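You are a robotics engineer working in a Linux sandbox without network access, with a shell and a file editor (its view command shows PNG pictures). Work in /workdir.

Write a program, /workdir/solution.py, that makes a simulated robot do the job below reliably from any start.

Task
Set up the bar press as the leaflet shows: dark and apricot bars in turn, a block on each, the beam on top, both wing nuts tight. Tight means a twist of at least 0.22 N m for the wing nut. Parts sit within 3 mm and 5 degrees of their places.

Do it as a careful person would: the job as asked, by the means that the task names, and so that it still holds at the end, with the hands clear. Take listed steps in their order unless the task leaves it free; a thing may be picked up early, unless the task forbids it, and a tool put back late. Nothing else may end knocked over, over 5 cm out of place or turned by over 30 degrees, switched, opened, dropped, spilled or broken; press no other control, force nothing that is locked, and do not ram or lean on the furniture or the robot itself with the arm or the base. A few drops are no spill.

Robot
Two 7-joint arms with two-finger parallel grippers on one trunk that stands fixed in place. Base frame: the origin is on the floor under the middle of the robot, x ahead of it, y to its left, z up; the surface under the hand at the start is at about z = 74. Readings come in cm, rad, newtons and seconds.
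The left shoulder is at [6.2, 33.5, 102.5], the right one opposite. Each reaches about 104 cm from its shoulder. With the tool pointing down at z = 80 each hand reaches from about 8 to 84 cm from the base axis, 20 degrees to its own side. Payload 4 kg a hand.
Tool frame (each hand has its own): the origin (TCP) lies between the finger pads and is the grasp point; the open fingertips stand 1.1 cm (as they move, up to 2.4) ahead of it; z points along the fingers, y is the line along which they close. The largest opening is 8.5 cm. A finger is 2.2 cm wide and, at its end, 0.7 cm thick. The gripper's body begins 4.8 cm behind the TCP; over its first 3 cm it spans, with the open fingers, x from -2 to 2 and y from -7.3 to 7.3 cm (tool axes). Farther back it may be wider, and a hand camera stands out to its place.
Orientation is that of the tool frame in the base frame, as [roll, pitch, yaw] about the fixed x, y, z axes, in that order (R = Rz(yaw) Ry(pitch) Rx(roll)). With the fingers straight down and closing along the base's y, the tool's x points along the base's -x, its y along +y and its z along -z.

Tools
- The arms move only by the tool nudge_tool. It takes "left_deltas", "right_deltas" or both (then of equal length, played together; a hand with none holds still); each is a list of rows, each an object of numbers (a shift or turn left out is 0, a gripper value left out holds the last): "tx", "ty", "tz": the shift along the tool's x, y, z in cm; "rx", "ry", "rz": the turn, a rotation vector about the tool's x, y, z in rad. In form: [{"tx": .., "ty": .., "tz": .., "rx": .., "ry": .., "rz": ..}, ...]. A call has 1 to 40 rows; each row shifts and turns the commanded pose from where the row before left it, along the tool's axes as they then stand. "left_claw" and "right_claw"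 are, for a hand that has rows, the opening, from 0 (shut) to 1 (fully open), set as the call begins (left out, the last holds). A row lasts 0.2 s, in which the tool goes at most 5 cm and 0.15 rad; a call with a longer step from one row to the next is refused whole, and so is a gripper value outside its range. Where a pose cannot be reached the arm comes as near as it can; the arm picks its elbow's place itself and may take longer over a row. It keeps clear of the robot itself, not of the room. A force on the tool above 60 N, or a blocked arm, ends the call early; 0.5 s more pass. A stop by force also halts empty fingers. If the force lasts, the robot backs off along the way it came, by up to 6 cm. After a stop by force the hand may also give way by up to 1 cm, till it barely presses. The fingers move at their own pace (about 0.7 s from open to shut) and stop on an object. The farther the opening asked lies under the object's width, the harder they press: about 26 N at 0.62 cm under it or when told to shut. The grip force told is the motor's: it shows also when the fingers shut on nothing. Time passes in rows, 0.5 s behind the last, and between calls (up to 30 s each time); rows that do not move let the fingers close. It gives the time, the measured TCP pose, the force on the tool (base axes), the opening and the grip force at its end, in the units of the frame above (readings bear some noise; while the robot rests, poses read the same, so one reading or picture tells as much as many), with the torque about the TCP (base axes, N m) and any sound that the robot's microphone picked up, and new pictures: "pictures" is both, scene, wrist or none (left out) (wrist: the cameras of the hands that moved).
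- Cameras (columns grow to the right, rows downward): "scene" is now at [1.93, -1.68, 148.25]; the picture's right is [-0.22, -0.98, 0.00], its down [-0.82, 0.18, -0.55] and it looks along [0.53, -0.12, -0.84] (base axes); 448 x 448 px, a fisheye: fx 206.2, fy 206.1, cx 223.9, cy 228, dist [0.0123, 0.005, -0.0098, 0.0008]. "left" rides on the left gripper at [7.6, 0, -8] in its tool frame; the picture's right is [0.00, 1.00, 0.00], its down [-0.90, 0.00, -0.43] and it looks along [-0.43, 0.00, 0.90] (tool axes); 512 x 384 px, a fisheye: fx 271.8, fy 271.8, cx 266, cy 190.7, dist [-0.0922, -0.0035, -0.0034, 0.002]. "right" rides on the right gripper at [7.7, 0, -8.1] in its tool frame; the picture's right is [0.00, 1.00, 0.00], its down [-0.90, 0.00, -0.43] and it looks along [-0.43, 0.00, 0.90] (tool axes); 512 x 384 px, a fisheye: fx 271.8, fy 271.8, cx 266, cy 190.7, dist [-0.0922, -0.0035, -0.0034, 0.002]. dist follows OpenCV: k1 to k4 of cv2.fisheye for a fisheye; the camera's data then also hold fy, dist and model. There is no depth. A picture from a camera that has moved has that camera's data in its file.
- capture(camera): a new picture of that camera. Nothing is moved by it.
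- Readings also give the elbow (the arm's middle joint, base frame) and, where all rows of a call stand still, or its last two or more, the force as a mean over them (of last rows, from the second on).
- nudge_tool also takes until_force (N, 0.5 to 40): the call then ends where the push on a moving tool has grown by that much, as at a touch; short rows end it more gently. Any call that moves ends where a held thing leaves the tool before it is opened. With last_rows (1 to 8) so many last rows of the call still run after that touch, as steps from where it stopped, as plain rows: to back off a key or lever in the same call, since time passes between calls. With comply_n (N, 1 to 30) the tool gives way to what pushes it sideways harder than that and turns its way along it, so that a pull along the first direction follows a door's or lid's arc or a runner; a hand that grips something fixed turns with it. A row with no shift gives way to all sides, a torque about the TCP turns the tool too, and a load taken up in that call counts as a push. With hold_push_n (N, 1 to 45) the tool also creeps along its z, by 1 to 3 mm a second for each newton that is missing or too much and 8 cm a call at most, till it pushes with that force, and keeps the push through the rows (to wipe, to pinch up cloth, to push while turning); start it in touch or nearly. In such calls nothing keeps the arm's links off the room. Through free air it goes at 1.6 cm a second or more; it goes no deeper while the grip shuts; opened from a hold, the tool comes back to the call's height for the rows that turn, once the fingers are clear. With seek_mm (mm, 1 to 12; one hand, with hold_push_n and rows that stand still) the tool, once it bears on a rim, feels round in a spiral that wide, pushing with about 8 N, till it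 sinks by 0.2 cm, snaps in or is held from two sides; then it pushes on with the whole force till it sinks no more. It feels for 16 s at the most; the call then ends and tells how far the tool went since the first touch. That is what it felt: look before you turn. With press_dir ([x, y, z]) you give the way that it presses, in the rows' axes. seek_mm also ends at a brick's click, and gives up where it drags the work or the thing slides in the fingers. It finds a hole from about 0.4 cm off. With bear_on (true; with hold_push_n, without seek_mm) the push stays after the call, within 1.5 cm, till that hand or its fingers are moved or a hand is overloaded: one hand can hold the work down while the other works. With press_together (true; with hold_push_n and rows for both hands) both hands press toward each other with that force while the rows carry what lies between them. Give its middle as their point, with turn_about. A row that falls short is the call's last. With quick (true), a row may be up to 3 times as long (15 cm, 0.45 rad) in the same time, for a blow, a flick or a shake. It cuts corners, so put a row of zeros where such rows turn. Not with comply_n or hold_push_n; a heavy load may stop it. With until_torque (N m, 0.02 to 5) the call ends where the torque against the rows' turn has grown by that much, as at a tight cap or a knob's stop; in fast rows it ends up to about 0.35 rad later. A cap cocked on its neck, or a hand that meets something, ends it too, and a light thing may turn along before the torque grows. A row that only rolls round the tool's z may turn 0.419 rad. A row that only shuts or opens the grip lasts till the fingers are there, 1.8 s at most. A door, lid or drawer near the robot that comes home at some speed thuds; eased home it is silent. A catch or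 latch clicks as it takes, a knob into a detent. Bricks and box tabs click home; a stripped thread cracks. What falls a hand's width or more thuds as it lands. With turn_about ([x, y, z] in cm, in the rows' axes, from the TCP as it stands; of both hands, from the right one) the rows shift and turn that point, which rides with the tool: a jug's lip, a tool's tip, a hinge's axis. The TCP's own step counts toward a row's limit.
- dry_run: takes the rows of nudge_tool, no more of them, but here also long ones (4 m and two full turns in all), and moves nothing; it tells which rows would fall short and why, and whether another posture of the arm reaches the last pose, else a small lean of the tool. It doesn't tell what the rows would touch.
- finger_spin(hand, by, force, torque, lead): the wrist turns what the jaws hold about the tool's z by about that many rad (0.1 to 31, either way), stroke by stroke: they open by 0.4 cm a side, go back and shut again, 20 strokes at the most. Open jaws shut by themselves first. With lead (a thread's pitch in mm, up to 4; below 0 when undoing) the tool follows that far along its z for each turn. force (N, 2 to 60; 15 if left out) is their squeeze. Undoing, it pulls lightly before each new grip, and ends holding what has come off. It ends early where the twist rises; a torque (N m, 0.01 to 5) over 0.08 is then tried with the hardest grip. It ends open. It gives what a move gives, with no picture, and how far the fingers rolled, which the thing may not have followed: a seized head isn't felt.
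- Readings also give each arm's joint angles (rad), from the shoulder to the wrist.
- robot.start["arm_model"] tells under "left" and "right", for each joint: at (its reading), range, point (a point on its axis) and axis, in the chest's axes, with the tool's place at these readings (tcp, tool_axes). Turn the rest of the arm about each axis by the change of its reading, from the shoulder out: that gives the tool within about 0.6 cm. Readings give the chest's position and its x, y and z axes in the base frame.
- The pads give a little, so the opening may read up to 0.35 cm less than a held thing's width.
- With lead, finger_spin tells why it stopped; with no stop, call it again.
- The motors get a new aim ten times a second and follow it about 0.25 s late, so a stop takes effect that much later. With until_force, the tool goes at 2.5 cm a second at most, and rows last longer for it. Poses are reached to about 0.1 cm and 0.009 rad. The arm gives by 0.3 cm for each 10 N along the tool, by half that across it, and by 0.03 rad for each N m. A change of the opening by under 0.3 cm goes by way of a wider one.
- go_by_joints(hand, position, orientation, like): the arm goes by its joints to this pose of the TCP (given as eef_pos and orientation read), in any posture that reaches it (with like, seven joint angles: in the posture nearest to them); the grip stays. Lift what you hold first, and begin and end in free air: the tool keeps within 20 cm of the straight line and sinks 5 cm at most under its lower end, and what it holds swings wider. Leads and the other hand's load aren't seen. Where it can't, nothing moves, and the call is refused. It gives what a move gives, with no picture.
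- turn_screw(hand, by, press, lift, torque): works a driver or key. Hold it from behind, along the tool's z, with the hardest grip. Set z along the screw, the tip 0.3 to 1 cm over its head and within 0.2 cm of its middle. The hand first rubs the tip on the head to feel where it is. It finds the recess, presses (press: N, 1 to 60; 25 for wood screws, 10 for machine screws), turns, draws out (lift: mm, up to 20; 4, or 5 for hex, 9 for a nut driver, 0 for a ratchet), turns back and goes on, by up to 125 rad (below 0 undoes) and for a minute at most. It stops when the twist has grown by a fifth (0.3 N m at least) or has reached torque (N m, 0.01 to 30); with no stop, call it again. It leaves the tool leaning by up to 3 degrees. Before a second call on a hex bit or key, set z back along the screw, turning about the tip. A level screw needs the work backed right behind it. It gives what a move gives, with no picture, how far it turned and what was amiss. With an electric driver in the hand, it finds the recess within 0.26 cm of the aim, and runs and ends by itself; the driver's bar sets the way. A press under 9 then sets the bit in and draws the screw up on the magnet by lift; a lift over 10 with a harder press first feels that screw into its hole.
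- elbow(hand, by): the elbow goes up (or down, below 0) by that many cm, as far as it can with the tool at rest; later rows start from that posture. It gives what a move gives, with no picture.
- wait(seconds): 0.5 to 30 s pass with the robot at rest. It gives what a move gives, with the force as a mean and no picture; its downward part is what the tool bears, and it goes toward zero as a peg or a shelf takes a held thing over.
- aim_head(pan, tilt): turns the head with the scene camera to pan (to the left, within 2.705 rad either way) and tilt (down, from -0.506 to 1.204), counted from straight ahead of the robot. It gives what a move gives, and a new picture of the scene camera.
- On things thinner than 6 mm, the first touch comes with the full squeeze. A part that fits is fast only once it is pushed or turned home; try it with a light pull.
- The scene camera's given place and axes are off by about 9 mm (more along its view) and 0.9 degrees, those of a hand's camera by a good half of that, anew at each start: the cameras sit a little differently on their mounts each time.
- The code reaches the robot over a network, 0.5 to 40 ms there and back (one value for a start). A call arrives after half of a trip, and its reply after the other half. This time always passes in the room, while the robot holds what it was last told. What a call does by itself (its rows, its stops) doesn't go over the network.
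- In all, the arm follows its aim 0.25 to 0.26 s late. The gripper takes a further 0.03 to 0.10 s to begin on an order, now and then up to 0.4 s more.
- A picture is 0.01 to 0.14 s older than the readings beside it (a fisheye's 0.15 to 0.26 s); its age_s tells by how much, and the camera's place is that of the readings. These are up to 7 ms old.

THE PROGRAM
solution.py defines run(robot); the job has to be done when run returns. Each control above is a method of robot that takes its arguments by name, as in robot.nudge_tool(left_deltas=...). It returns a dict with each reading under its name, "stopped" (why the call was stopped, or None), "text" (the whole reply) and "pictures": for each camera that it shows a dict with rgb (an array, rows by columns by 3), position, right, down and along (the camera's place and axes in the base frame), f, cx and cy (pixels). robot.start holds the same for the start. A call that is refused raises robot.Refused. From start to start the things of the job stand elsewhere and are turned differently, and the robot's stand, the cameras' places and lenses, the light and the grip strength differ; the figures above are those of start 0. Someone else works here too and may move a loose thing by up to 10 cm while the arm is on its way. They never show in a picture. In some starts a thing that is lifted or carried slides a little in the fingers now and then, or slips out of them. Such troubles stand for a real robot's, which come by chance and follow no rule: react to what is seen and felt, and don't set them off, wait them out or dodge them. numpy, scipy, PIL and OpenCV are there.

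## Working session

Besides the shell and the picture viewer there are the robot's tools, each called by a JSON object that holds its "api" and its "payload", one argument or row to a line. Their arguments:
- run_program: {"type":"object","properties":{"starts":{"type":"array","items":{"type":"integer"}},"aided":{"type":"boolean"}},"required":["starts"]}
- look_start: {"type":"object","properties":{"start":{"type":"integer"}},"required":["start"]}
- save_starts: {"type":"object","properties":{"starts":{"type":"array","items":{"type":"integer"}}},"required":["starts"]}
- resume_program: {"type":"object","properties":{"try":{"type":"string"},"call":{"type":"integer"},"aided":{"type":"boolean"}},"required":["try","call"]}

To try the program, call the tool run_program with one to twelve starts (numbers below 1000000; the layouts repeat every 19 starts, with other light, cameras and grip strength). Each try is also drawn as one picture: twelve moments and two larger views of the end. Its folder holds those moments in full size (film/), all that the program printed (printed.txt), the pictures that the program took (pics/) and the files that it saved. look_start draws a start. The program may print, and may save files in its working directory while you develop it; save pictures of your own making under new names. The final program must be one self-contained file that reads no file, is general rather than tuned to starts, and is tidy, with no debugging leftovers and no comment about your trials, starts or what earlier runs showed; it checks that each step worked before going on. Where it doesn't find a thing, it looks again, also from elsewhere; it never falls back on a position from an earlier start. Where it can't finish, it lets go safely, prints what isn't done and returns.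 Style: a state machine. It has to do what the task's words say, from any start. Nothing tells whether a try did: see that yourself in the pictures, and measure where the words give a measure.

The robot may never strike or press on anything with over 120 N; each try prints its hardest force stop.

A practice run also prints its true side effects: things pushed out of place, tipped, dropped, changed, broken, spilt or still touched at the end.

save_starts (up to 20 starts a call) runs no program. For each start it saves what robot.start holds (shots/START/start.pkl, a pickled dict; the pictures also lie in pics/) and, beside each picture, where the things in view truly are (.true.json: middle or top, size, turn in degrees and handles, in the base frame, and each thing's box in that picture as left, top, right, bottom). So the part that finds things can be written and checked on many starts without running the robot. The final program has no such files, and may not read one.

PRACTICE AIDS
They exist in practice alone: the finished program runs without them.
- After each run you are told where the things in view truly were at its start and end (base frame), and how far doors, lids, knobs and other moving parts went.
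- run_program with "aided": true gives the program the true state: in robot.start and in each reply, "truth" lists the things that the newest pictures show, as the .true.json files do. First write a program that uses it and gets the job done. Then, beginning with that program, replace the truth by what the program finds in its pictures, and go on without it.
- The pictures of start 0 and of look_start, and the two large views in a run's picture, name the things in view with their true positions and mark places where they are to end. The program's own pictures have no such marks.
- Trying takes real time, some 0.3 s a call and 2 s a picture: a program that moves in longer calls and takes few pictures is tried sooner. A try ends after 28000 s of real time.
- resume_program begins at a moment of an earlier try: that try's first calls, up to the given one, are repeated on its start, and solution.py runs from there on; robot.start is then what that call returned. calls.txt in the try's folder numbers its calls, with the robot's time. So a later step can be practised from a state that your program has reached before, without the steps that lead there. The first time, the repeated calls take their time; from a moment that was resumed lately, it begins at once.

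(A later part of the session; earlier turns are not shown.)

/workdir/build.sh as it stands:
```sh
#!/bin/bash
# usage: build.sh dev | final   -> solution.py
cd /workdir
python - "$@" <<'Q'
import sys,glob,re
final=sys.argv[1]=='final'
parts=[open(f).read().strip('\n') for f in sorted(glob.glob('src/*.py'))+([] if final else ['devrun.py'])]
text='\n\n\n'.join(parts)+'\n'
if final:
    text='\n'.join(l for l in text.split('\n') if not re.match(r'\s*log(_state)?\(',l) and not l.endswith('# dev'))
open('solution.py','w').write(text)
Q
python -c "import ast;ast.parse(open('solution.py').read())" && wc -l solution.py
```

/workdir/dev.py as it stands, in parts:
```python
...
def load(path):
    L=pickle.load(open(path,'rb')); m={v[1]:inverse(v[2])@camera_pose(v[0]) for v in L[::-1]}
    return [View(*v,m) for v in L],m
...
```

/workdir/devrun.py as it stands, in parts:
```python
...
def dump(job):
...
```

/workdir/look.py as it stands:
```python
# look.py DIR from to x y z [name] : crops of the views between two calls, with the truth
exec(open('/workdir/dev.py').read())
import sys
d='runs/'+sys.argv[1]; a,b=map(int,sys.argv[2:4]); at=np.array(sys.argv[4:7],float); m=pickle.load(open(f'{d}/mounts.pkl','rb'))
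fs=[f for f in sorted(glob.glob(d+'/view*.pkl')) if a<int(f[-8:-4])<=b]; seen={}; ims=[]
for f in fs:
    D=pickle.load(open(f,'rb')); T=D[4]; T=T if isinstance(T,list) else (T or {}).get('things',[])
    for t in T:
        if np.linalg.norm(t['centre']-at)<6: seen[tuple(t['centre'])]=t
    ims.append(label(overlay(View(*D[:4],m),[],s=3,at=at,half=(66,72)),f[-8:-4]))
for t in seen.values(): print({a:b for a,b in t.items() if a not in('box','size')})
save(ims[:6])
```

```bash
cd /workdir; python - <<'E'
import json
s=json.load(open('scen.json'))
s.update({"70":"0 1 2 3 4h 5","71":"0 1 2 3 4 5h 6h","72":"0 1 2 3 4 5 6 7h 8h","73":"0 1 2 3h 4h","74":"0 1 2 3 4 5 7 8 11h 12h","75":"0 1h 2 3 4 6h"})
json.dump(s,open('scen.json','w'))
E
cp -r src /tmp/src_bak10; ./build.sh dev; df -h /workdir /tmp | cat; du -sh runs; free -m
```

```text
2367 solution.py
Filesystem      Size  Used Avail Use% Mounted on
/dev/vda        252G  6.8G   75G   9% /
/dev/vda        252G  6.8G   75G   9% /
5.3G	runs
               total        used        free      shared  buff/cache   available
Mem:            3984         369        3462          13         397        3615
Swap:              0           0           0
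```

{"api": "run_program", "payload": {
  "starts": [60,70,71,72,73,74,75],
  "aided": true
}}

```text
start 60: the program ran to its end; ended at 584 s after 351 calls; force stops 0; side effects: none; picture: runs/041_start60/film.png
truly, at the start (base frame, cm): press base middle [51.8, 6.0, 80.7], turned -90.0 degrees; side wall middle [56.4, 31.0, 78.1], turned -90.0 degrees; side wall middle [61.2, 31.0, 78.1], turned -90.0 degrees; cross plate middle [36.0, 28.5, 77.6], turned -90.0 degrees; cross plate middle [39.4, 28.5, 77.6], turned -90.0 degrees; cross plate middle [42.8, 28.5, 77.6], turned -90.0 degrees; cross plate middle [46.2, 28.5, 77.6], turned -90.0 degrees; cross plate middle [49.6, 28.5, 77.6], turned -90.0 degrees; dark bar middle [57.1, -22.5, 76.8], turned 145.0 degrees; press block middle [37.5, -13.0, 77.2], turned 155.0 degrees; apricot bar middle [69.1, -28.2, 75.5], turned 36.0 degrees; press block middle [30.5, -24.0, 77.2], turned -165.0 degrees; dark bar middle [41.3, -39.1, 75.7], turned -131.0 degrees; press block middle [45.9, -13.7, 77.2], turned 15.0 degrees; apricot bar middle [50.7, -39.5, 75.0], turned -56.0 degrees; press block middle [39.5, -30.4, 77.2], turned 116.0 degrees
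truly, at the end (base frame, cm): press base middle [51.8, 6.0, 80.7], turned -90.0 degrees; side wall middle [56.3, 6.1, 79.0], turned -90.0 degrees; side wall middle [47.3, 6.1, 79.0], turned 90.0 degrees; cross plate middle [51.7, -1.1, 79.6], turned 0.0 degrees; cross plate middle [51.8, 13.2, 79.6], turned 0.0 degrees; cross plate middle [51.8, 2.4, 79.6], turned 0.0 degrees; cross plate middle [51.8, 9.6, 79.6], turned 0.0 degrees; cross plate middle [51.7, 6.0, 79.6], turned 0.0 degrees; dark bar middle [57.1, -22.5, 76.8], turned 145.0 degrees; press block middle [37.5, -13.0, 77.2], turned 155.0 degrees; apricot bar middle [69.1, -28.2, 75.5], turned 36.0 degrees; press block middle [30.5, -24.0, 77.2], turned -165.0 degrees; dark bar middle [41.3, -39.1, 75.7], turned -131.0 degrees; press block middle [45.9, -13.7, 77.2], turned 15.0 degrees; apricot bar middle [50.7, -39.5, 75.0], turned -56.0 degrees; press block middle [39.5, -30.4, 77.2], turned 116.0 degrees
Setback in align: the plate has slipped out of the fingers.
Setback in align: the plate has slipped out of the fingers.
The press is set up and both wing nuts are tight.

start 70: the program ran to its end; ended at 480 s after 278 calls; force stops 0; side effects: none; picture: runs/041_start70/film.png
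truly, at the start (base frame, cm): press base middle [56.8, 1.0, 80.7], turned -90.0 degrees; side wall middle [61.4, 26.0, 78.1], turned -90.0 degrees; side wall middle [66.2, 26.0, 78.1], turned -90.0 degrees; cross plate middle [41.0, 23.5, 77.6], turned -90.0 degrees; cross plate middle [44.4, 23.5, 77.6], turned -90.0 degrees; cross plate middle [47.8, 23.5, 77.6], turned -90.0 degrees; cross plate middle [51.2, 23.5, 77.6], turned -90.0 degrees; cross plate middle [54.6, 23.5, 77.6], turned -90.0 degrees; dark bar middle [74.8, -28.6, 75.0], turned 68.0 degrees; press block middle [51.8, -23.4, 77.2], turned -141.0 degrees; apricot bar middle [62.7, -26.1, 76.8], turned -113.0 degrees; press block middle [40.6, -17.4, 77.2], turned 163.0 degrees; dark bar middle [50.9, -33.5, 76.4], turned -113.0 degrees; press block middle [40.2, -32.7, 77.2], turned 77.0 degrees; apricot bar middle [67.3, -43.2, 75.9], turned -160.0 degrees; press block middle [54.1, -43.7, 75.8], turned -99.0 degrees
truly, at the end (base frame, cm): press base middle [56.8, 1.0, 80.7], turned -90.0 degrees; side wall middle [61.3, 1.0, 79.0], turned -90.0 degrees; side wall middle [52.3, 1.0, 79.0], turned 90.0 degrees; cross plate middle [41.0, 23.5, 77.6], turned -90.0 degrees; cross plate middle [56.8, 8.2, 79.6], turned -180.0 degrees; cross plate middle [56.9, 1.0, 79.6], turned 0.0 degrees; cross plate middle [56.9, -2.6, 79.6], turned -180.0 degrees; cross plate middle [56.8, 4.6, 79.6], turned 0.0 degrees; dark bar middle [74.8, -28.6, 75.0], turned 68.0 degrees; press block middle [51.8, -23.4, 77.2], turned -141.0 degrees; apricot bar middle [62.7, -26.1, 76.8], turned -113.0 degrees; press block middle [40.6, -17.4, 77.2], turned 163.0 degrees; dark bar middle [50.9, -33.5, 76.4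], turned -113.0 degrees; press block middle [40.2, -32.7, 77.2], turned 77.0 degrees; apricot bar middle [67.3, -43.2, 75.9], turned -160.0 degrees; press block middle [54.1, -43.7, 75.8], turned -99.0 degrees
Setback in align: the plate has slipped out of the fingers.
The press is set up and both wing nuts are tight.

start 71: the program ran to its end; ended at 576 s after 333 calls; force stops 0; side effects: none; picture: runs/041_start71/film.png
truly, at the start (base frame, cm): press base middle [51.8, -9.0, 80.7], turned -90.0 degrees; side wall middle [56.4, 16.0, 78.1], turned -90.0 degrees; side wall middle [61.2, 16.0, 78.1], turned -90.0 degrees; cross plate middle [36.0, 13.5, 77.6], turned -90.0 degrees; cross plate middle [39.4, 13.5, 77.6], turned -90.0 degrees; cross plate middle [42.8, 13.5, 77.6], turned -90.0 degrees; cross plate middle [46.2, 13.5, 77.6], turned -90.0 degrees; cross plate middle [49.6, 13.5, 77.6], turned -90.0 degrees; dark bar middle [47.1, -37.9, 76.4], turned 12.0 degrees; press block middle [31.7, -27.7, 77.2], turned -44.0 degrees; apricot bar middle [58.3, -39.3, 76.8], turned -90.0 degrees; press block middle [69.7, -37.7, 75.8], turned -129.0 degrees; dark bar middle [63.0, -4.9, 76.4], turned -9.0 degrees; press block middle [37.6, -42.6, 77.2], turned -166.0 degrees; apricot bar middle [54.2, -53.2, 75.0], turned 95.0 degrees; press block middle [42.5, -57.0, 75.4], turned -94.0 degrees
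truly, at the end (base frame, cm): press base middle [51.8, -9.0, 80.7], turned -90.0 degrees; side wall middle [56.3, -8.9, 79.0], turned -90.0 degrees; side wall middle [47.3, -8.9, 79.0], turned 90.0 degrees; cross plate middle [51.8, -16.1, 79.6], turned 180.0 degrees; cross plate middle [51.8, -1.8, 79.6], turned 180.0 degrees; cross plate middle [51.8, -9.0, 79.6], turned 180.0 degrees; cross plate middle [51.8, -5.4, 79.6], turned 0.0 degrees; cross plate middle [51.8, -12.6, 79.6], turned 0.0 degrees; dark bar middle [47.1, -37.9, 76.4], turned 12.0 degrees; press block middle [31.7, -27.7, 77.2], turned -44.0 degrees; apricot bar middle [58.3, -39.3, 76.8], turned -90.0 degrees; press block middle [69.7, -37.7, 75.8], turned -129.0 degrees; dark bar middle [63.0, -4.9, 76.4], turned -9.0 degrees; press block middle [37.6, -42.6, 77.2], turned -166.0 degrees; apricot bar middle [54.2, -53.2, 75.0], turned 95.0 degrees; press block middle [42.5, -57.0, 75.4], turned -94.0 degrees
Setback in align: the plate has slipped out of the fingers.
Setback in align: the plate has slipped out of the fingers.
The press is set up and both wing nuts are tight.

start 72: the program ran to its end; ended at 1407 s after 801 calls; force stops 0; side effects: none; picture: runs/041_start72/film.png
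truly, at the start (base frame, cm): press base middle [46.8, -4.0, 80.7], turned -90.0 degrees; side wall middle [51.4, 21.0, 78.1], turned -90.0 degrees; side wall middle [56.2, 21.0, 78.1], turned -90.0 degrees; cross plate middle [31.0, 18.5, 77.6], turned -90.0 degrees; cross plate middle [34.4, 18.5, 77.6], turned -90.0 degrees; cross plate middle [37.8, 18.5, 77.6], turned -90.0 degrees; cross plate middle [41.2, 18.5, 77.6], turned -90.0 degrees; cross plate middle [44.6, 18.5, 77.6], turned -90.0 degrees; dark bar middle [56.9, -1.7, 76.4], turned 176.0 degrees; press block middle [42.9, -23.6, 77.2], turned 15.0 degrees; apricot bar middle [58.1, -15.1, 76.4], turned 27.0 degrees; press block middle [27.9, -41.2, 77.2], turned -144.0 degrees; dark bar middle [42.8, -44.1, 76.4], turned 140.0 degrees; press block middle [40.8, -34.5, 77.2], turned -90.0 degrees; apricot bar middle [63.7, -33.7, 75.7], turned 75.0 degrees; press block middle [26.0, -13.3, 77.2], turned 11.0 degrees
truly, at the end (base frame, cm): press base middle [46.8, -4.0, 80.7], turned -90.0 degrees; side wall middle [51.3, -4.0, 79.0], turned -90.0 degrees; side wall middle [42.3, -4.0, 79.0], turned 90.0 degrees; cross plate middle [46.8, -11.2, 79.6], turned -180.0 degrees; cross plate middle [46.8, 3.2, 79.6], turned 0.0 degrees; cross plate middle [46.8, -7.6, 79.6], turned -180.0 degrees; cross plate middle [46.8, -0.4, 79.6], turned -180.0 degrees; cross plate middle [46.8, -4.0, 79.6], turned 180.0 degrees; dark bar middle [56.9, -1.7, 76.4], turned 176.0 degrees; press block middle [42.9, -23.6, 77.2], turned 15.0 degrees; press block middle [27.9, -41.2, 77.2], turned -144.0 degrees; dark bar middle [46.7, 1.4, 78.8], turned -91.0 degrees; press block middle [40.8, -34.5, 77.2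], turned -90.0 degrees; apricot bar middle [46.9, -2.2, 80.8], turned 91.0 degrees; press block middle [26.0, -13.3, 77.2], turned 11.0 degrees; press beam middle [33.8, -4.0, 76.2], turned -90.0 degrees
Setback in align: the dark bar has slipped out of the fingers.
Setback in align: the apricot bar has slipped out of the fingers.
Setback in search: no apricot bar is to be seen.
Setback in search: there is no way to take the apricot bar.
Setback in press_home: the apricot bar is not seated.
Setback in search: no apricot bar is to be seen.
Setback in search: no apricot bar is to be seen.
Setback in press_home: the apricot bar is not seated.
Setback in inspect: the apricot bar is not where it was.
Setback in search: no apricot bar is to be seen.
Setback in search: no apricot bar is to be seen.
Setback in pick: the apricot bar is not where it was.
Setback in choose: this takes too many tries.
Not done: 1 x apricot bar not fitted.

start 73: the program ran to its end; ended at 450 s after 254 calls; force stops 0; side effects: none; picture: runs/041_start73/film.png
truly, at the start (base frame, cm): press base middle [46.8, 6.0, 80.7], turned -90.0 degrees; side wall middle [51.4, 31.0, 78.1], turned -90.0 degrees; side wall middle [56.2, 31.0, 78.1], turned -90.0 degrees; cross plate middle [31.0, 28.5, 77.6], turned -90.0 degrees; cross plate middle [34.4, 28.5, 77.6], turned -90.0 degrees; cross plate middle [37.8, 28.5, 77.6], turned -90.0 degrees; cross plate middle [41.2, 28.5, 77.6], turned -90.0 degrees; cross plate middle [44.6, 28.5, 77.6], turned -90.0 degrees; dark bar middle [59.9, 12.2, 76.4], turned 131.0 degrees; press block middle [40.8, -12.5, 77.2], turned -90.0 degrees; apricot bar middle [58.3, 2.3, 76.4], turned 178.0 degrees; press block middle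 [40.8, -18.5, 77.2], turned -90.0 degrees; dark bar middle [64.3, -24.3, 75.0], turned 33.0 degrees; press block middle [40.8, -24.5, 77.2], turned -90.0 degrees; apricot bar middle [34.0, -39.7, 75.0], turned 85.0 degrees; press block middle [26.5, -13.3, 77.2], turned -15.0 degrees
truly, at the end (base frame, cm): press base middle [46.8, 6.0, 80.7], turned -90.0 degrees; side wall middle [42.3, 6.1, 79.0], turned 90.0 degrees; side wall middle [51.3, 6.1, 79.0], turned -90.0 degrees; cross plate middle [30.9, 28.5, 77.6], turned -90.0 degrees; cross plate middle [34.3, 28.5, 77.6], turned -90.0 degrees; cross plate middle [46.8, 2.4, 79.6], turned 0.0 degrees; cross plate middle [46.8, 9.6, 79.6], turned -180.0 degrees; cross plate middle [46.8, 6.0, 79.6], turned 0.0 degrees; dark bar middle [59.9, 12.2, 76.4], turned 131.0 degrees; press block middle [40.8, -12.5, 77.2], turned -90.0 degrees; apricot bar middle [58.3, 2.3, 76.4], turned 178.0 degrees; press block middle [40.8, -18.5, 77.2], turned -90.0 degrees; dark bar middle [64.3, -24.3, 75.0], turned 33.0 degrees; press block middle [40.8, -24.5, 77.2], turned -90.0 degrees; apricot bar middle [34.0, -39.7, 75.0], turned 85.0 degrees; press block middle [26.5, -13.3, 77.2], turned -15.0 degrees
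Setback in align: the plate has slipped out of the fingers.
Setback in align: the plate has slipped out of the fingers.
The press is set up and both wing nuts are tight.

start 74: the program ran to its end; ended at 1126 s after 628 calls; force stops 0; side effects: none; picture: runs/041_start74/film.png
truly, at the start (base frame, cm): press base middle [46.8, 2.1, 80.7], turned -89.0 degrees; side wall middle [51.2, 27.1, 78.1], turned -89.0 degrees; side wall middle [56.0, 27.2, 78.1], turned -89.0 degrees; cross plate middle [30.8, 24.4, 77.6], turned -89.0 degrees; cross plate middle [34.2, 24.5, 77.6], turned -89.0 degrees; cross plate middle [37.6, 24.5, 77.6], turned -89.0 degrees; cross plate middle [41.0, 24.5, 77.6], turned -89.0 degrees; cross plate middle [44.4, 24.6, 77.6], turned -89.0 degrees; dark bar middle [38.4, -42.1, 75.8], turned -63.0 degrees; press block middle [47.5, -44.3, 75.8], turned 19.0 degrees; apricot bar middle [29.8, -17.1, 76.4], turned -158.0 degrees; press block middle [59.8, -8.0, 77.2], turned -98.0 degrees; dark bar middle [64.3, -27.6, 75.0], turned 149.0 degrees; press block middle [42.0, -16.4, 77.2], turned 156.0 degrees; apricot bar middle [51.6, -26.6, 76.8], turned -16.0 degrees; press block middle [37.7, -31.3, 77.2], turned -95.0 degrees
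truly, at the end (base frame, cm): press base middle [46.8, 2.1, 80.7], turned -90.0 degrees; side wall middle [51.3, 2.1, 79.0], turned -89.0 degrees; side wall middle [42.3, 2.0, 79.0], turned 90.0 degrees; cross plate middle [30.8, 24.4, 77.6], turned -89.0 degrees; cross plate middle [46.7, 9.2, 79.6], turned 1.0 degrees; cross plate middle [46.9, -1.5, 79.6], turned 0.0 degrees; cross plate middle [46.7, 5.6, 79.6], turned 0.0 degrees; cross plate middle [46.8, 2.0, 79.6], turned 0.0 degrees; dark bar middle [38.4, -42.1, 75.8], turned -63.0 degrees; press block middle [47.5, -44.3, 75.8], turned 19.0 degrees; apricot bar middle [29.8, -17.1, 76.4], turned -158.0 degrees; press block middle [46.7, 7.4, 81.6], turned -90.0 degrees; press block middle [46.8, 3.8, 81.6], turned -89.0 degrees; apricot bar middle [46.8, 3.9, 78.8], turned 90.0 degrees; press block middle [37.7, -31.3, 77.2], turned -95.0 degrees; press beam middle [28.8, 1.2, 76.2], turned -91.0 degrees
Setback in pick: the wall has slipped out of the fingers.
Setback in insert: the wall met the press too early.
Setback in align: the block has slipped out of the fingers.
Setback in align: the block has slipped out of the fingers.
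The press is set up and both wing nuts are tight.

start 75: the program ran to its end; ended at 549 s after 315 calls; force stops 0; side effects: none; picture: runs/041_start75/film.png
truly, at the start (base frame, cm): press base middle [56.8, -4.0, 80.7], turned -90.0 degrees; side wall middle [61.4, 21.0, 78.1], turned -90.0 degrees; side wall middle [66.2, 21.0, 78.1], turned -90.0 degrees; cross plate middle [41.0, 18.5, 77.6], turned -90.0 degrees; cross plate middle [44.4, 18.5, 77.6], turned -90.0 degrees; cross plate middle [47.8, 18.5, 77.6], turned -90.0 degrees; cross plate middle [51.2, 18.5, 77.6], turned -90.0 degrees; cross plate middle [54.6, 18.5, 77.6], turned -90.0 degrees; dark bar middle [51.1, -48.0, 75.8], turned -123.0 degrees; press block middle [44.1, -31.7, 77.2], turned -26.0 degrees; apricot bar middle [40.5, -41.9, 76.4], turned -119.0 degrees; press block middle [37.3, -6.3, 77.2], turned 166.0 degrees; dark bar middle [66.1, -29.2, 76.8], turned -18.0 degrees; press block middle [68.7, -48.4, 75.8], turned 98.0 degrees; apricot bar middle [70.2, -15.2, 76.4], turned -158.0 degrees; press block middle [74.5, -31.8, 75.8], turned -74.0 degrees
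truly, at the end (base frame, cm): press base middle [56.8, -4.0, 80.7], turned -90.0 degrees; side wall middle [61.3, -4.0, 79.0], turned -90.0 degrees; side wall middle [52.3, -4.0, 79.0], turned 90.0 degrees; cross plate middle [40.8, 18.6, 77.6], turned -90.0 degrees; cross plate middle [56.9, -7.6, 79.6], turned -180.0 degrees; cross plate middle [56.9, -0.4, 79.6], turned 0.0 degrees; cross plate middle [56.7, -4.0, 79.6], turned 0.0 degrees; cross plate middle [56.7, -11.2, 79.6], turned -180.0 degrees; dark bar middle [51.1, -48.0, 75.8], turned -123.0 degrees; press block middle [44.1, -31.7, 77.2], turned -26.0 degrees; apricot bar middle [40.5, -41.9, 76.4], turned -119.0 degrees; press block middle [37.3, -6.3, 77.2], turned 166.0 degrees; dark bar middle [66.1, -29.2, 76.8], turned -18.0 degrees; press block middle [68.7, -48.4, 75.8], turned 98.0 degrees; apricot bar middle [70.2, -15.2, 76.4], turned -158.0 degrees; press block middle [74.5, -31.8, 75.8], turned -74.0 degrees
Setback in align: the wall has slipped out of the fingers.
Setback in align: the plate has slipped out of the fingers.
The press is set up and both wing nuts are tight.
```

```bash
cd /workdir; grep -n "INJECT" runs/041_start72/log.txt; awk '/INJECT/{c++} c>=2' runs/041_start72/log.txt | cut -c1-230 | grep -v "parked\|elbow" | head -90; grep -c "plan set down" runs/041_start*/log.txt
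```

```text
121:[467s #283] INJECT h
158:[690s #393] INJECT h
[690s #393] INJECT h
[700s #399] SETBACK align the apricot bar has slipped out of the fingers
[700s #399] > recover
[701s #400] lost at [47.7  -2.6  86.86]
[703s #401] > search
[728s #420]   locate apricot bar 1 [(0, -0.43, 0.34, 0.75, 0.08, [46.8, -2.1, 78.8]), (4, -3.6, -2.99, 1.29, 0.86, [61.3, -4.8, 84.4]), (13, -3.62, -3.05, 1.44, 0.85, [61.3, -3.5, 84.4])]
[728s #420] SETBACK search no apricot bar is to be seen
[728s #420] > recover
[749s #423] > restock
[771s #443] sight base [np.float64(0.775974025974026), np.float64(0.775974025974026)] [array([0.05, 0.02, 0.  ]), array([ 0.06,  0.02, -0.  ])]
[771s #443] > take_stock
[771s #443] wall []
[771s #443] plate []
[771s #443] beam [[33.8, -4.0, 76.2]]
[771s #443] apricot bar [[63.6, -33.7, 75.8]]
[771s #443] block [[40.8, -34.5, 77.2], [27.9, -41.1, 77.2], [26.0, -13.2, 77.2], [42.9, -23.6, 77.2]]
[771s #443] dark bar [[56.9, -1.7, 76.4]]
[771s #443] nut [[28.8, -4.9, 76.5], [33.7, -28.4, 76.5]]
[771s #443] > search
[798s #463]   locate apricot bar 0 [(5, 0.87, 0.54, 1.1, 0.0, [46.7, -1.6, 79.6]), (2, 0.87, 0.55, 1.07, 0.0, [46.6, -1.5, 79.1]), (0, 0.86, 0.54, 1.07, 0.0, [46.6, -1.5, 79.1])]
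[798s #463] SETBACK search there is no way to take the apricot bar
[798s #463] > recover
[832s #466] > restock
[856s #487] sight base [np.float64(0.816304347826087), np.float64(0.816304347826087)] [array([-0.01,  0.01,  0.  ]), array([-0.  ,  0.01, -0.  ])]
[856s #487] > take_stock
[856s #487] wall []
[856s #487] plate []
[856s #487] beam [[33.8, -4.0, 76.2]]
[856s #487] forgotten apricot bar [46.72 -1.64 79.64]
[856s #487] apricot bar [[63.6, -33.7, 75.8]]
[856s #487] block [[40.8, -34.5, 77.2], [27.9, -41.1, 77.2], [26.0, -13.2, 77.2], [42.9, -23.6, 77.2]]
[856s #487] dark bar [[56.9, -1.7, 76.4]]
[856s #487] nut [[28.8, -4.9, 76.5], [33.7, -28.4, 76.5]]
[871s #496] inspect apricot bar right [0.81 0.86] moved by [ 0.05  0.02 -0.05]
[871s #496]   plan fit right 3.0 0.212 at [ 63.65 -33.64  75.73] tilt 10.612 grip [0.22 0.   3.28] [-0.12  0.   -0.99]
[878s #500]   hover 0.732 [0.03 0.01 0.  ] True
[881s #502]   at grip [ 0.02 -0.01 -0.01] [0.6 0.  0.7] 
[882s #503]   closed [ 0.03  0.01 -0.01] [ 0.2 -0.9 -0.4] 3.0 25.4
[893s #509]   load 0.6 [ 0.08 -0.08  0.02] [-0.    0.02  0.55]
[893s #509]   base 0.935 [-0.23  0.19  0.  ] -2.068
[893s #509]   wall [-0.04 -0.   -0.  ] -2.34
[893s #509]   wall [ 0.09  0.33 -0.  ] 0.602
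[899s #515]   settled (0, 0) [ 0.29 -0.41 37.12] [-1. -1. -2.] [-0.6  0.1 -0.1] False 3.0
[901s #516]   entered [ 0.29  0.61 29.52] [-1. -1. -2.] [-0.   0.3 -0.5] False 3.0
[901s #517]   seated [ 0.29  0.61 29.72] [-1. -1. -2.] [ 0.1  0.1 -0.5] False 3.0
[908s #521]   pressed 1.989
[908s #521] SETBACK press_home the apricot bar is not seated
[908s #521] > recover
[911s #523] > search
[935s #541]   locate apricot bar 1 [(22, 0.58, 0.5, 0.63, 0.0, [46.9, -2.4, 81.0]), (27, -0.36, 0.46, 0.95, 0.0, [46.9, -2.7, 80.8]), (32, -0.39, 0.41, 1.0, 0.0, [46.9, -2.6, 80.9])]
[935s #541] SETBACK search no apricot bar is to be seen
[935s #541] > recover
[957s #544] > restock
[979s #564] sight base [np.float64(0.797338792221085), np.float64(0.8024564994882293)] [array([0.03, 0.01, 0.  ]), array([ 0.04,  0.02, -0.  ])]
[979s #564] > take_stock
[979s #564] wall []
[979s #564] plate []
[979s #564] beam [[33.8, -4.0, 76.2]]
[979s #564] apricot bar []
[979s #564] block [[40.8, -34.5, 77.2], [27.9, -41.1, 77.2], [26.0, -13.2, 77.2], [42.9, -23.6, 77.2]]
[979s #564] dark bar [[56.9, -1.7, 76.4]]
[979s #564] nut [[28.8, -4.9, 76.5], [33.7, -28.4, 76.5]]
[979s #564] > search
[1009s #584]   locate apricot bar 1 [(15, 0.63, 0.48, 0.82, 0.0, [46.9, -2.5, 81.1]), (0, -0.68, 0.27, 0.5, 0.0, [46.8, -2.2, 78.7]), (18, -3.64, -3.04, 1.34, 0.87, [59.7, -3.2, 86.6])]
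[1009s #584] SETBACK search no apricot bar is to be seen
[1009s #584] > recover
[1030s #587] > search
[1054s #606]   locate apricot bar 0 [(16, 0.95, 0.71, 1.16, 0.0, [46.7, -2.3, 80.9]), (18, 0.89, 0.56, 1.09, 0.0, [46.8, -2.3, 82.5]), (21, 0.86, 0.58, 0.92, 0.0, [46.8, -2.2, 82.5])]
[1054s #606]   plan set down left 3.0 1.552 at [46.7  -2.34 80.88] tilt 0.002 grip [-0.    0.    3.89] [ 0.  0. -1.]
[1082s #611]   hover 0.547 [0.   0.07 0.  ] True
[1085s #613]   at grip [-0.   -0.06 -0.03] [ 0.3 -0.1 -0.5] 
[1086s #614]   closed [-0.   -0.05 -0.06] [ 0.3 -1.   0.1] 2.93 25.7
[1088s #615] > set_down
[1101s #618]   set down [0.   0.01 0.07] [42.59 28.94 75.4 ] 1.0
[1109s #626] inspect apricot bar left [0.86 0.89] moved by [-0.11 -0.01  0.  ]
[1109s #626]   plan fit left 3.0 0.274 at [42.48 28.93 76.4 ] tilt 0.0 grip [ 0.22 -0.    3.28] [-0.12  0.   -0.99]
[1115s #630]   hover 0.893 [-0.06 -0.03  0.  ] True
[1118s #632]   at grip [-0.05  0.01 -0.03] [0.4 0.1 0. ] 
[1119s #633]   closed [-0.04  0.02 -0.06] [ 0.7 -0.5 -0.6] 3.0 25.7
[1131s #639]   load 0.444 [-0.03  0.54 -0.03] [ 0.   -0.1   1.56]
[1131s #639]   base 0.744 [ 0.16 -0.87  0.  ] -1.034
[1131s #639]   wall [0.11 0.1  0.  ] 0.036
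[1131s #639]   wall [ 0.28 -0.11  0.  ] 2.536
[1136s #644]   settled (0, 0) [ 0.12 -0.17 37.42] [ 2.  5. -3.] [ 0.3  0.1 -0.6] False 3.0
[1138s #645]   entered [ 0.22 -0.17 29.22] [ 2.  5. -3.] [-0.3  0.2 -0.9] False 3.0
[1139s #646]   seated [ 0.22 -0.27 30.22] [ 2.  5. -3.] [ 0.8 -1.2  0. ] False 3.0
[1146s #650]   pressed 1.993
[1146s #650] SETBACK press_home the apricot bar is not seated
[1146s #650] > recover
[1149s #652] > restock
runs/041_start60/log.txt:0
runs/041_start70/log.txt:0
runs/041_start71/log.txt:0
runs/041_start72/log.txt:2
runs/041_start73/log.txt:0
runs/041_start74/log.txt:2
runs/041_start75/log.txt:0
```

View /workdir/runs/041_start72/film.png

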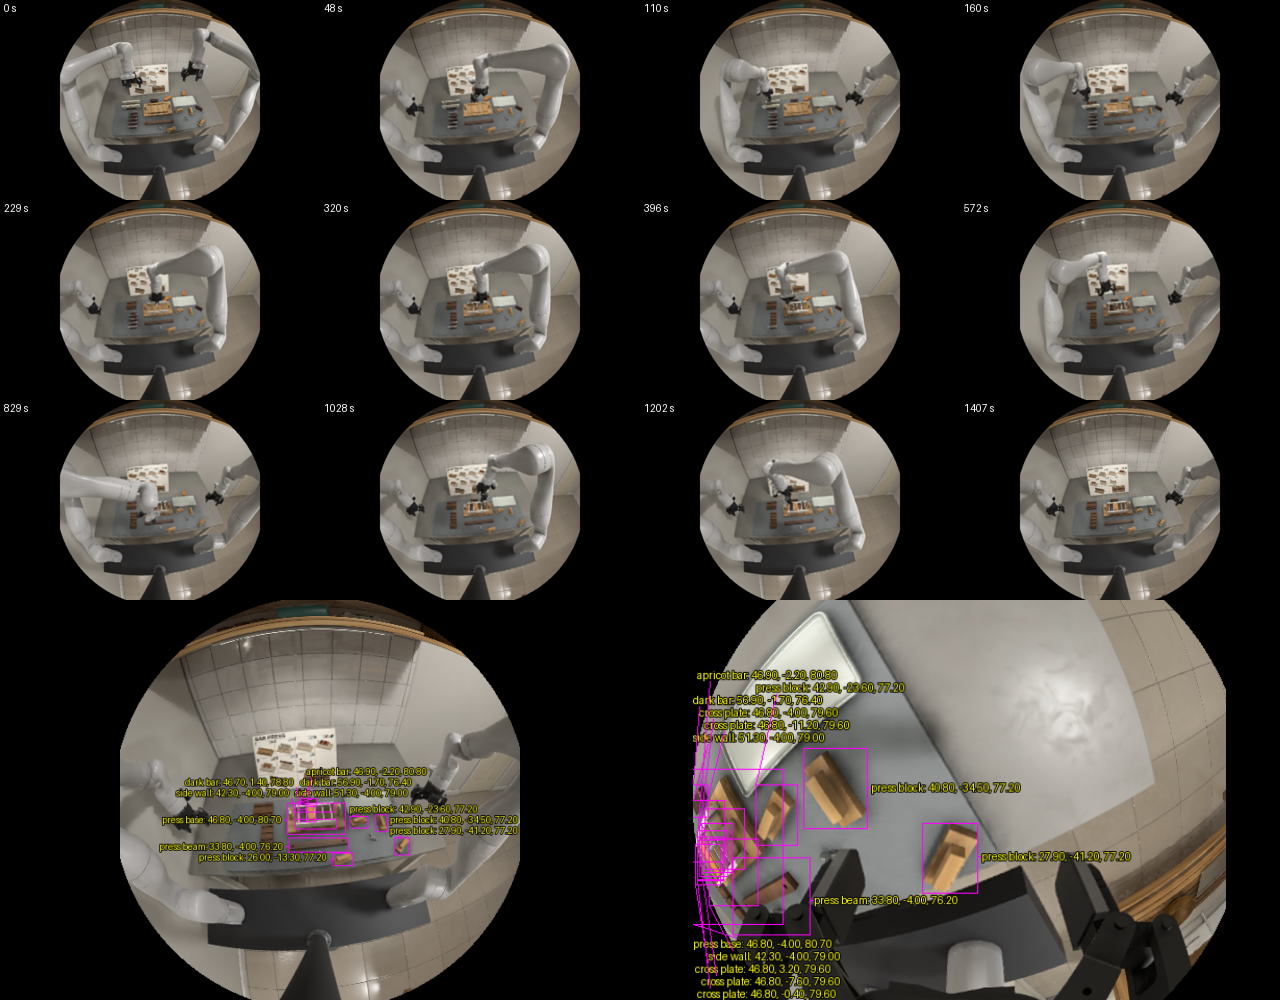

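```bash
cd /workdir; python look.py 041_start72 401 421 46.8 -2.2 79.5; python - <<'E'
import pickle,glob
for f in sorted(glob.glob('runs/041_start72/view0*.pkl')):
    n=int(f[-8:-4])
    if 400<n<425 or 443<n<465:
        try: d=pickle.load(open(f,'rb'))
        except Exception as e: print(e); continue
        t=d[4]
        print(n,d[1],[(x.get('middle'),x.get('size'),x.get('turn')) for x in (t or []) if isinstance(x,dict) and 'apricot' in str(x.get('name'))] if t else t)
E
cat src/e_locate.py
```

```text
{'name': 'press base', 'centre': [46.8, -4.0, 80.7], 'yaw': -90.0, 'tilt': 0, 'foot_top_z': [75.4, 85.9]}
{'name': 'side wall', 'centre': [51.3, -4.0, 79.0], 'yaw': -90.0, 'tilt': 0, 'foot_top_z': [76.8, 81.2]}
{'name': 'side wall', 'centre': [42.3, -4.0, 79.0], 'yaw': 90.0, 'tilt': 0, 'foot_top_z': [76.8, 81.2]}
{'name': 'cross plate', 'centre': [46.8, 3.2, 79.6], 'yaw': 0.0, 'tilt': 0, 'foot_top_z': [77.8, 81.4]}
{'name': 'cross plate', 'centre': [46.8, -7.6, 79.6], 'yaw': -180.0, 'tilt': 0, 'foot_top_z': [77.8, 81.4]}
{'name': 'cross plate', 'centre': [46.8, -0.4, 79.6], 'yaw': 180.0, 'tilt': 0, 'foot_top_z': [77.8, 81.4]}
{'name': 'cross plate', 'centre': [46.8, -4.0, 79.6], 'yaw': 180.0, 'tilt': 0, 'foot_top_z': [77.8, 81.4]}
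{'name': 'apricot bar', 'centre': [46.8, -2.1, 78.8], 'yaw': 90.0, 'tilt': 0, 'foot_top_z': [77.8, 79.8]}
{'name': 'dark bar', 'centre': [46.7, 1.4, 78.8], 'yaw': -91.0, 'tilt': 0, 'foot_top_z': [77.8, 79.8]}
405 right [(None, [3.0, 7.6, 2.0], None), (None, [3.0, 7.6, 2.0], None)]
408 right [(None, [3.0, 7.6, 2.0], None), (None, [3.0, 7.6, 2.0], None)]
411 right [(None, [3.0, 7.6, 2.0], None), (None, [3.0, 7.6, 2.0], None)]
414 right [(None, [3.0, 7.6, 2.0], None), (None, [3.0, 7.6, 2.0], None)]
417 right [(None, [3.0, 7.6, 2.0], None), (None, [3.0, 7.6, 2.0], None)]
420 right [(None, [3.0, 7.6, 2.0], None), (None, [3.0, 7.6, 2.0], None)]
447 left [(None, [3.0, 7.6, 2.0], None), (None, [3.0, 7.6, 2.0], None)]
450 left [(None, [3.0, 7.6, 2.0], None), (None, [3.0, 7.6, 2.0], None)]
453 left [(None, [3.0, 7.6, 2.0], None), (None, [3.0, 7.6, 2.0], None)]
456 left [(None, [3.0, 7.6, 2.0], None), (None, [3.0, 7.6, 2.0], None)]
459 left [(None, [3.0, 7.6, 2.0], None), (None, [3.0, 7.6, 2.0], None)]
463 left [(None, [3.0, 7.6, 2.0], None), (None, [3.0, 7.6, 2.0], None)]
# ---------------------------------------------------------------- finding a fallen thing

LEAST_SCORES = {WALL: 1.05, PLATE: 1.05, BEAM: 1.05, BLOCK: 0.8, NUT: 0.8, BAR: 0.74}
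SURE_SCORE = 1.35
BREEDING = ((0.4, 300), (0.3, 150), (0.2, 80), (0.15, 40), (0.1, 25), (0.06, 12))


class StrangeEdges:
    """The edges in a view that no known thing accounts for."""

    def __init__(self, view, things):
        smooth = cv2.GaussianBlur(np.sqrt(view.rgb), (0, 0), 0.7) * 100
        dx, dy = (cv2.Sobel(smooth, -1, k, 1 - k) for k in (1, 0))
        pixels = np.argwhere(cv2.Canny(dx.astype(np.int16), dy.astype(np.int16), 110, 240, L2gradient=True))[:, ::-1]
        slopes = np.stack([dx, dy], -1)[pixels[:, 1], pixels[:, 0]]
        slopes = slopes[np.arange(len(slopes)), np.linalg.norm(slopes, axis=2).argmax(1)]
        across, weight = unit(slopes), ramp(np.linalg.norm(slopes, axis=1), -200, 600)
        for thing in (thing for thing in things if len(thing.shape.points)):
            points, outward = visible_edges(view, thing, neighbours(thing, things, 4), False)
            if len(points) > 3:
                known = view.project(apply(thing.pose, points))
                normals = unit(view.project(apply(thing.pose, points + 0.01 * outward)) - known)
                distance, nearest = cKDTree(known).query(pixels, 4)
                off = np.abs(((pixels[:, None] - known[nearest]) * normals[nearest]).sum(-1))
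                parallel = np.abs((across[:, None] * normals[nearest]).sum(-1)) > 0.9
                weight[((distance < 6) & (off < 1.6) & parallel).any(1)] = 0
        pixels, edges = pixels[weight > 0], np.c_[across, weight][weight > 0]
        distance, nearest = cKDTree(pixels).query(np.moveaxis(np.indices(view.rgb.shape[:2])[::-1], 0, -1))
        self.view, self.table = view, np.dstack([distance, edges[nearest]]).astype(np.float32)

    def near(self, pixels):
        """For the nearest edge to each pixel: its distance, the way across it, and its weight."""
        column, row = (np.round(pixels[..., k]).astype(int).clip(0, self.table.shape[1 - k] - 1) for k in (0, 1))
        found = self.table[row, column]
        return found[..., 0], found[..., 1:3], found[..., 3]

    def support(self, points, tangents, tolerance):
        """How well edges in the view, within so many pixels, bear out these pieces of edges in space."""
        pixels = self.view.project(points)
        distance, across, weight = self.near(pixels)
        skew = (unit(self.view.project(points + 0.05 * tangents) - pixels) * across).sum(-1)
        return weight * np.exp(-(distance / tolerance) ** 2 - (skew / 0.3) ** 2)


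def edges_in_space(pictures, area, things):
    """The points over an area on which edges from several views meet, with the edge's direction and weight at each."""
    def weights(picture, points):
        distance, _, weight = picture.near(picture.view.project(points))
        return weight * (distance < 1.5)

    levels = (level_grid(area, 0.2, z).reshape(-1, 3) for z in np.arange(TABLE_Z + 0.2, FREE_AIR_Z + 1, 0.2))
    points = np.concatenate([level[sum(weights(picture, level) > 0 for picture in pictures) >= 3] for level in levels])
    planes = []
    for picture in pictures:
        pixels = picture.view.project(points)
        slopes = [((picture.view.project(points + step) - pixels) * picture.near(pixels)[1]).sum(1) for step in 0.01 * np.eye(3)]
        planes.append(unit(np.transpose(slopes)) * np.sqrt(weights(picture, points) * picture.view.sees(points, things))[:, None])
    spreads, axes = np.linalg.eigh(np.einsum("vni,vnj->nij", planes, planes))
    weight = spreads.sum(1) - 40 * spreads[:, 0]
    keep = (weight > 2) & (spreads[:, 1] > 0.1)
    return points[keep], axes[keep, :, 0], weight[keep]


def frames_along(points, directions, random):
    """A pose at each point, with its x along the direction and any roll about it."""
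    sideways = unit(np.cross(directions, random.normal(size=directions.shape)))
    frames = np.tile(np.eye(4), (len(points), 1, 1))
    frames[:, :3] = np.stack([directions, sideways, np.cross(directions, sideways), points], -1)
    return frames


def distinct_best(shape, poses, merits, count):
    """The poses of highest merit, leaving out those that are much like a better one."""
    poses = poses[np.argsort(-merits)]
    marks = np.c_[poses[:, :3, :3] @ shape.middle + poses[:, :3, 3], 2.5 * np.abs(poses[:, :3, 0]), 1.5 * np.abs(poses[:, :3, 2])]
    _, first = np.unique(np.round(marks / 0.8), axis=0, return_index=True)
    return poses[np.sort(first)[:count]]


def jolts(shape, size, count, random):
    """Random small steps of a shape about its middle."""
    steps, arm = np.tile(np.eye(4), (count, 1, 1)), max(shape.high[0], 2)
    steps[:, :3, :3] = Rotation.from_rotvec(random.normal(size=(count, 3)) * size / np.array([2, arm, arm])).as_matrix()
    steps[:, :3, 3] = random.normal(size=(count, 3)) * size * (1.5, 0.6, 0.6) + shape.middle - steps[:, :3, :3] @ shape.middle
    return steps


def is_plausible(shape, poses, things, tried):
    """Which of the poses are neither sunk into a known thing nor close to one that was tried."""
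    middles = poses[:, :3, :3] @ shape.middle + poses[:, :3, 3]
    feet = (poses[:, :3, :3] @ shape.corners[(poses[:, 2, :3] @ shape.corners.T).argmin(1), :, None])[..., 0] + poses[:, :3, 3]
    return np.all([thing.distance(spots) > -0.5 for thing in things for spots in (middles, feet)]
                  + [np.linalg.norm(middles - guess.middle, axis=1) > 2 for guess in tried], axis=0)


def locate(name, views, centre, things, hints, doubts):
    """The thing that lies anyhow near the centre, or None. It may well be at the `hints`, less so at the `doubts`.

    Its edges are laid at random on strange ones, the best tries are bred, and the best of those are fitted.
    Unless one fits very well, this is done again apart from those.
    """
    shape, random = KINDS[name].shape, np.random.default_rng(len(things))
    things = [thing for thing in things if thing.distance(centre[None])[0] < 24]
    pictures = [StrangeEdges(view, things) for view in views]
    points, directions, weights = edges_in_space(pictures, around(centre, 9 + shape.high[0] / 2), things)
    on_outline = (np.abs(shape.points - shape.middle) > (shape.high - shape.low) / 2 - 0.01).sum(1) >= 2
    telling = np.flatnonzero(on_outline | (shape is not WALL))

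    def merit(poses, samples, tolerance):
        picks = telling[np.linspace(0, len(telling) - 1, samples).astype(int)]
        turns = poses[:, :3, :3].transpose(0, 2, 1)
        spots, tangents = shape.points[picks] @ turns + poses[:, None, :3, 3], shape.tangents[picks] @ turns
        return sum(picture.support(spots, tangents, tolerance) for picture in pictures).mean(1)

    def score(guess):
        others = neighbours(guess, things, 10)
        match = fit(guess, views, (4, 3, 2, 2), ALL_FREE, others) - misfit(guess, things) - off_colour(guess, views, others)
        strangeness = merit(guess.pose[None], 200, 1.5)[0]
        guess.why = (round(match, 2), round(float(strangeness), 2), round(float(off_colour(guess, views, others)), 2))  # dev
        vain_tries = sum(np.linalg.norm(doubt.middle - guess.middle) < 2.5 for doubt in doubts)
        return match + 0.3 * strangeness - (match < 0.47) - 0.1 * min(vain_tries, 3)

    def breed(tried):
        seen, own = random.choice(len(points), 60000, p=weights ** 4 / (weights ** 4).sum()), random.choice(telling, 60000)
        poses = (frames_along(points[seen], directions[seen] * random.choice((-1, 1), (len(seen), 1)), random)
                 @ np.linalg.inv(frames_along(shape.points[own], shape.tangents[own], random)))
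        poses = poses[is_plausible(shape, poses, things, tried)]
        poses = distinct_best(shape, poses, np.concatenate([merit(some, 24, 5) for some in np.array_split(poses, 8)]), 600)
        for size, count in BREEDING if len(poses) else ():
            poses = np.concatenate([poses, np.resize(poses, (6000, 4, 4)) @ jolts(shape, size, 6000, random)])
            poses = distinct_best(shape, poses, merit(poses, 48, 1.5 + 7 * size), count)
        return [Thing(name, shape, pose) for pose in poses]

    scores = {guess: score(guess) for guess in (Thing(name, shape, pose) for pose in hints)}
    for _ in range(3 if len(points) else 0):
        scores.update({guess: score(guess) for guess in breed(list(scores)[len(hints):])})
        if max(scores.values(), default=0) > SURE_SCORE:
            break
    log("  locate", name, len(hints), [(list(scores).index(g), round(float(scores[g]), 2), *map(float, g.why), g.middle.round(1).tolist()) for g in sorted(scores, key=scores.get)[::-1][:3]])
    return max((guess for guess in scores if scores[guess] > LEAST_SCORES[shape]), key=scores.get, default=None)
```

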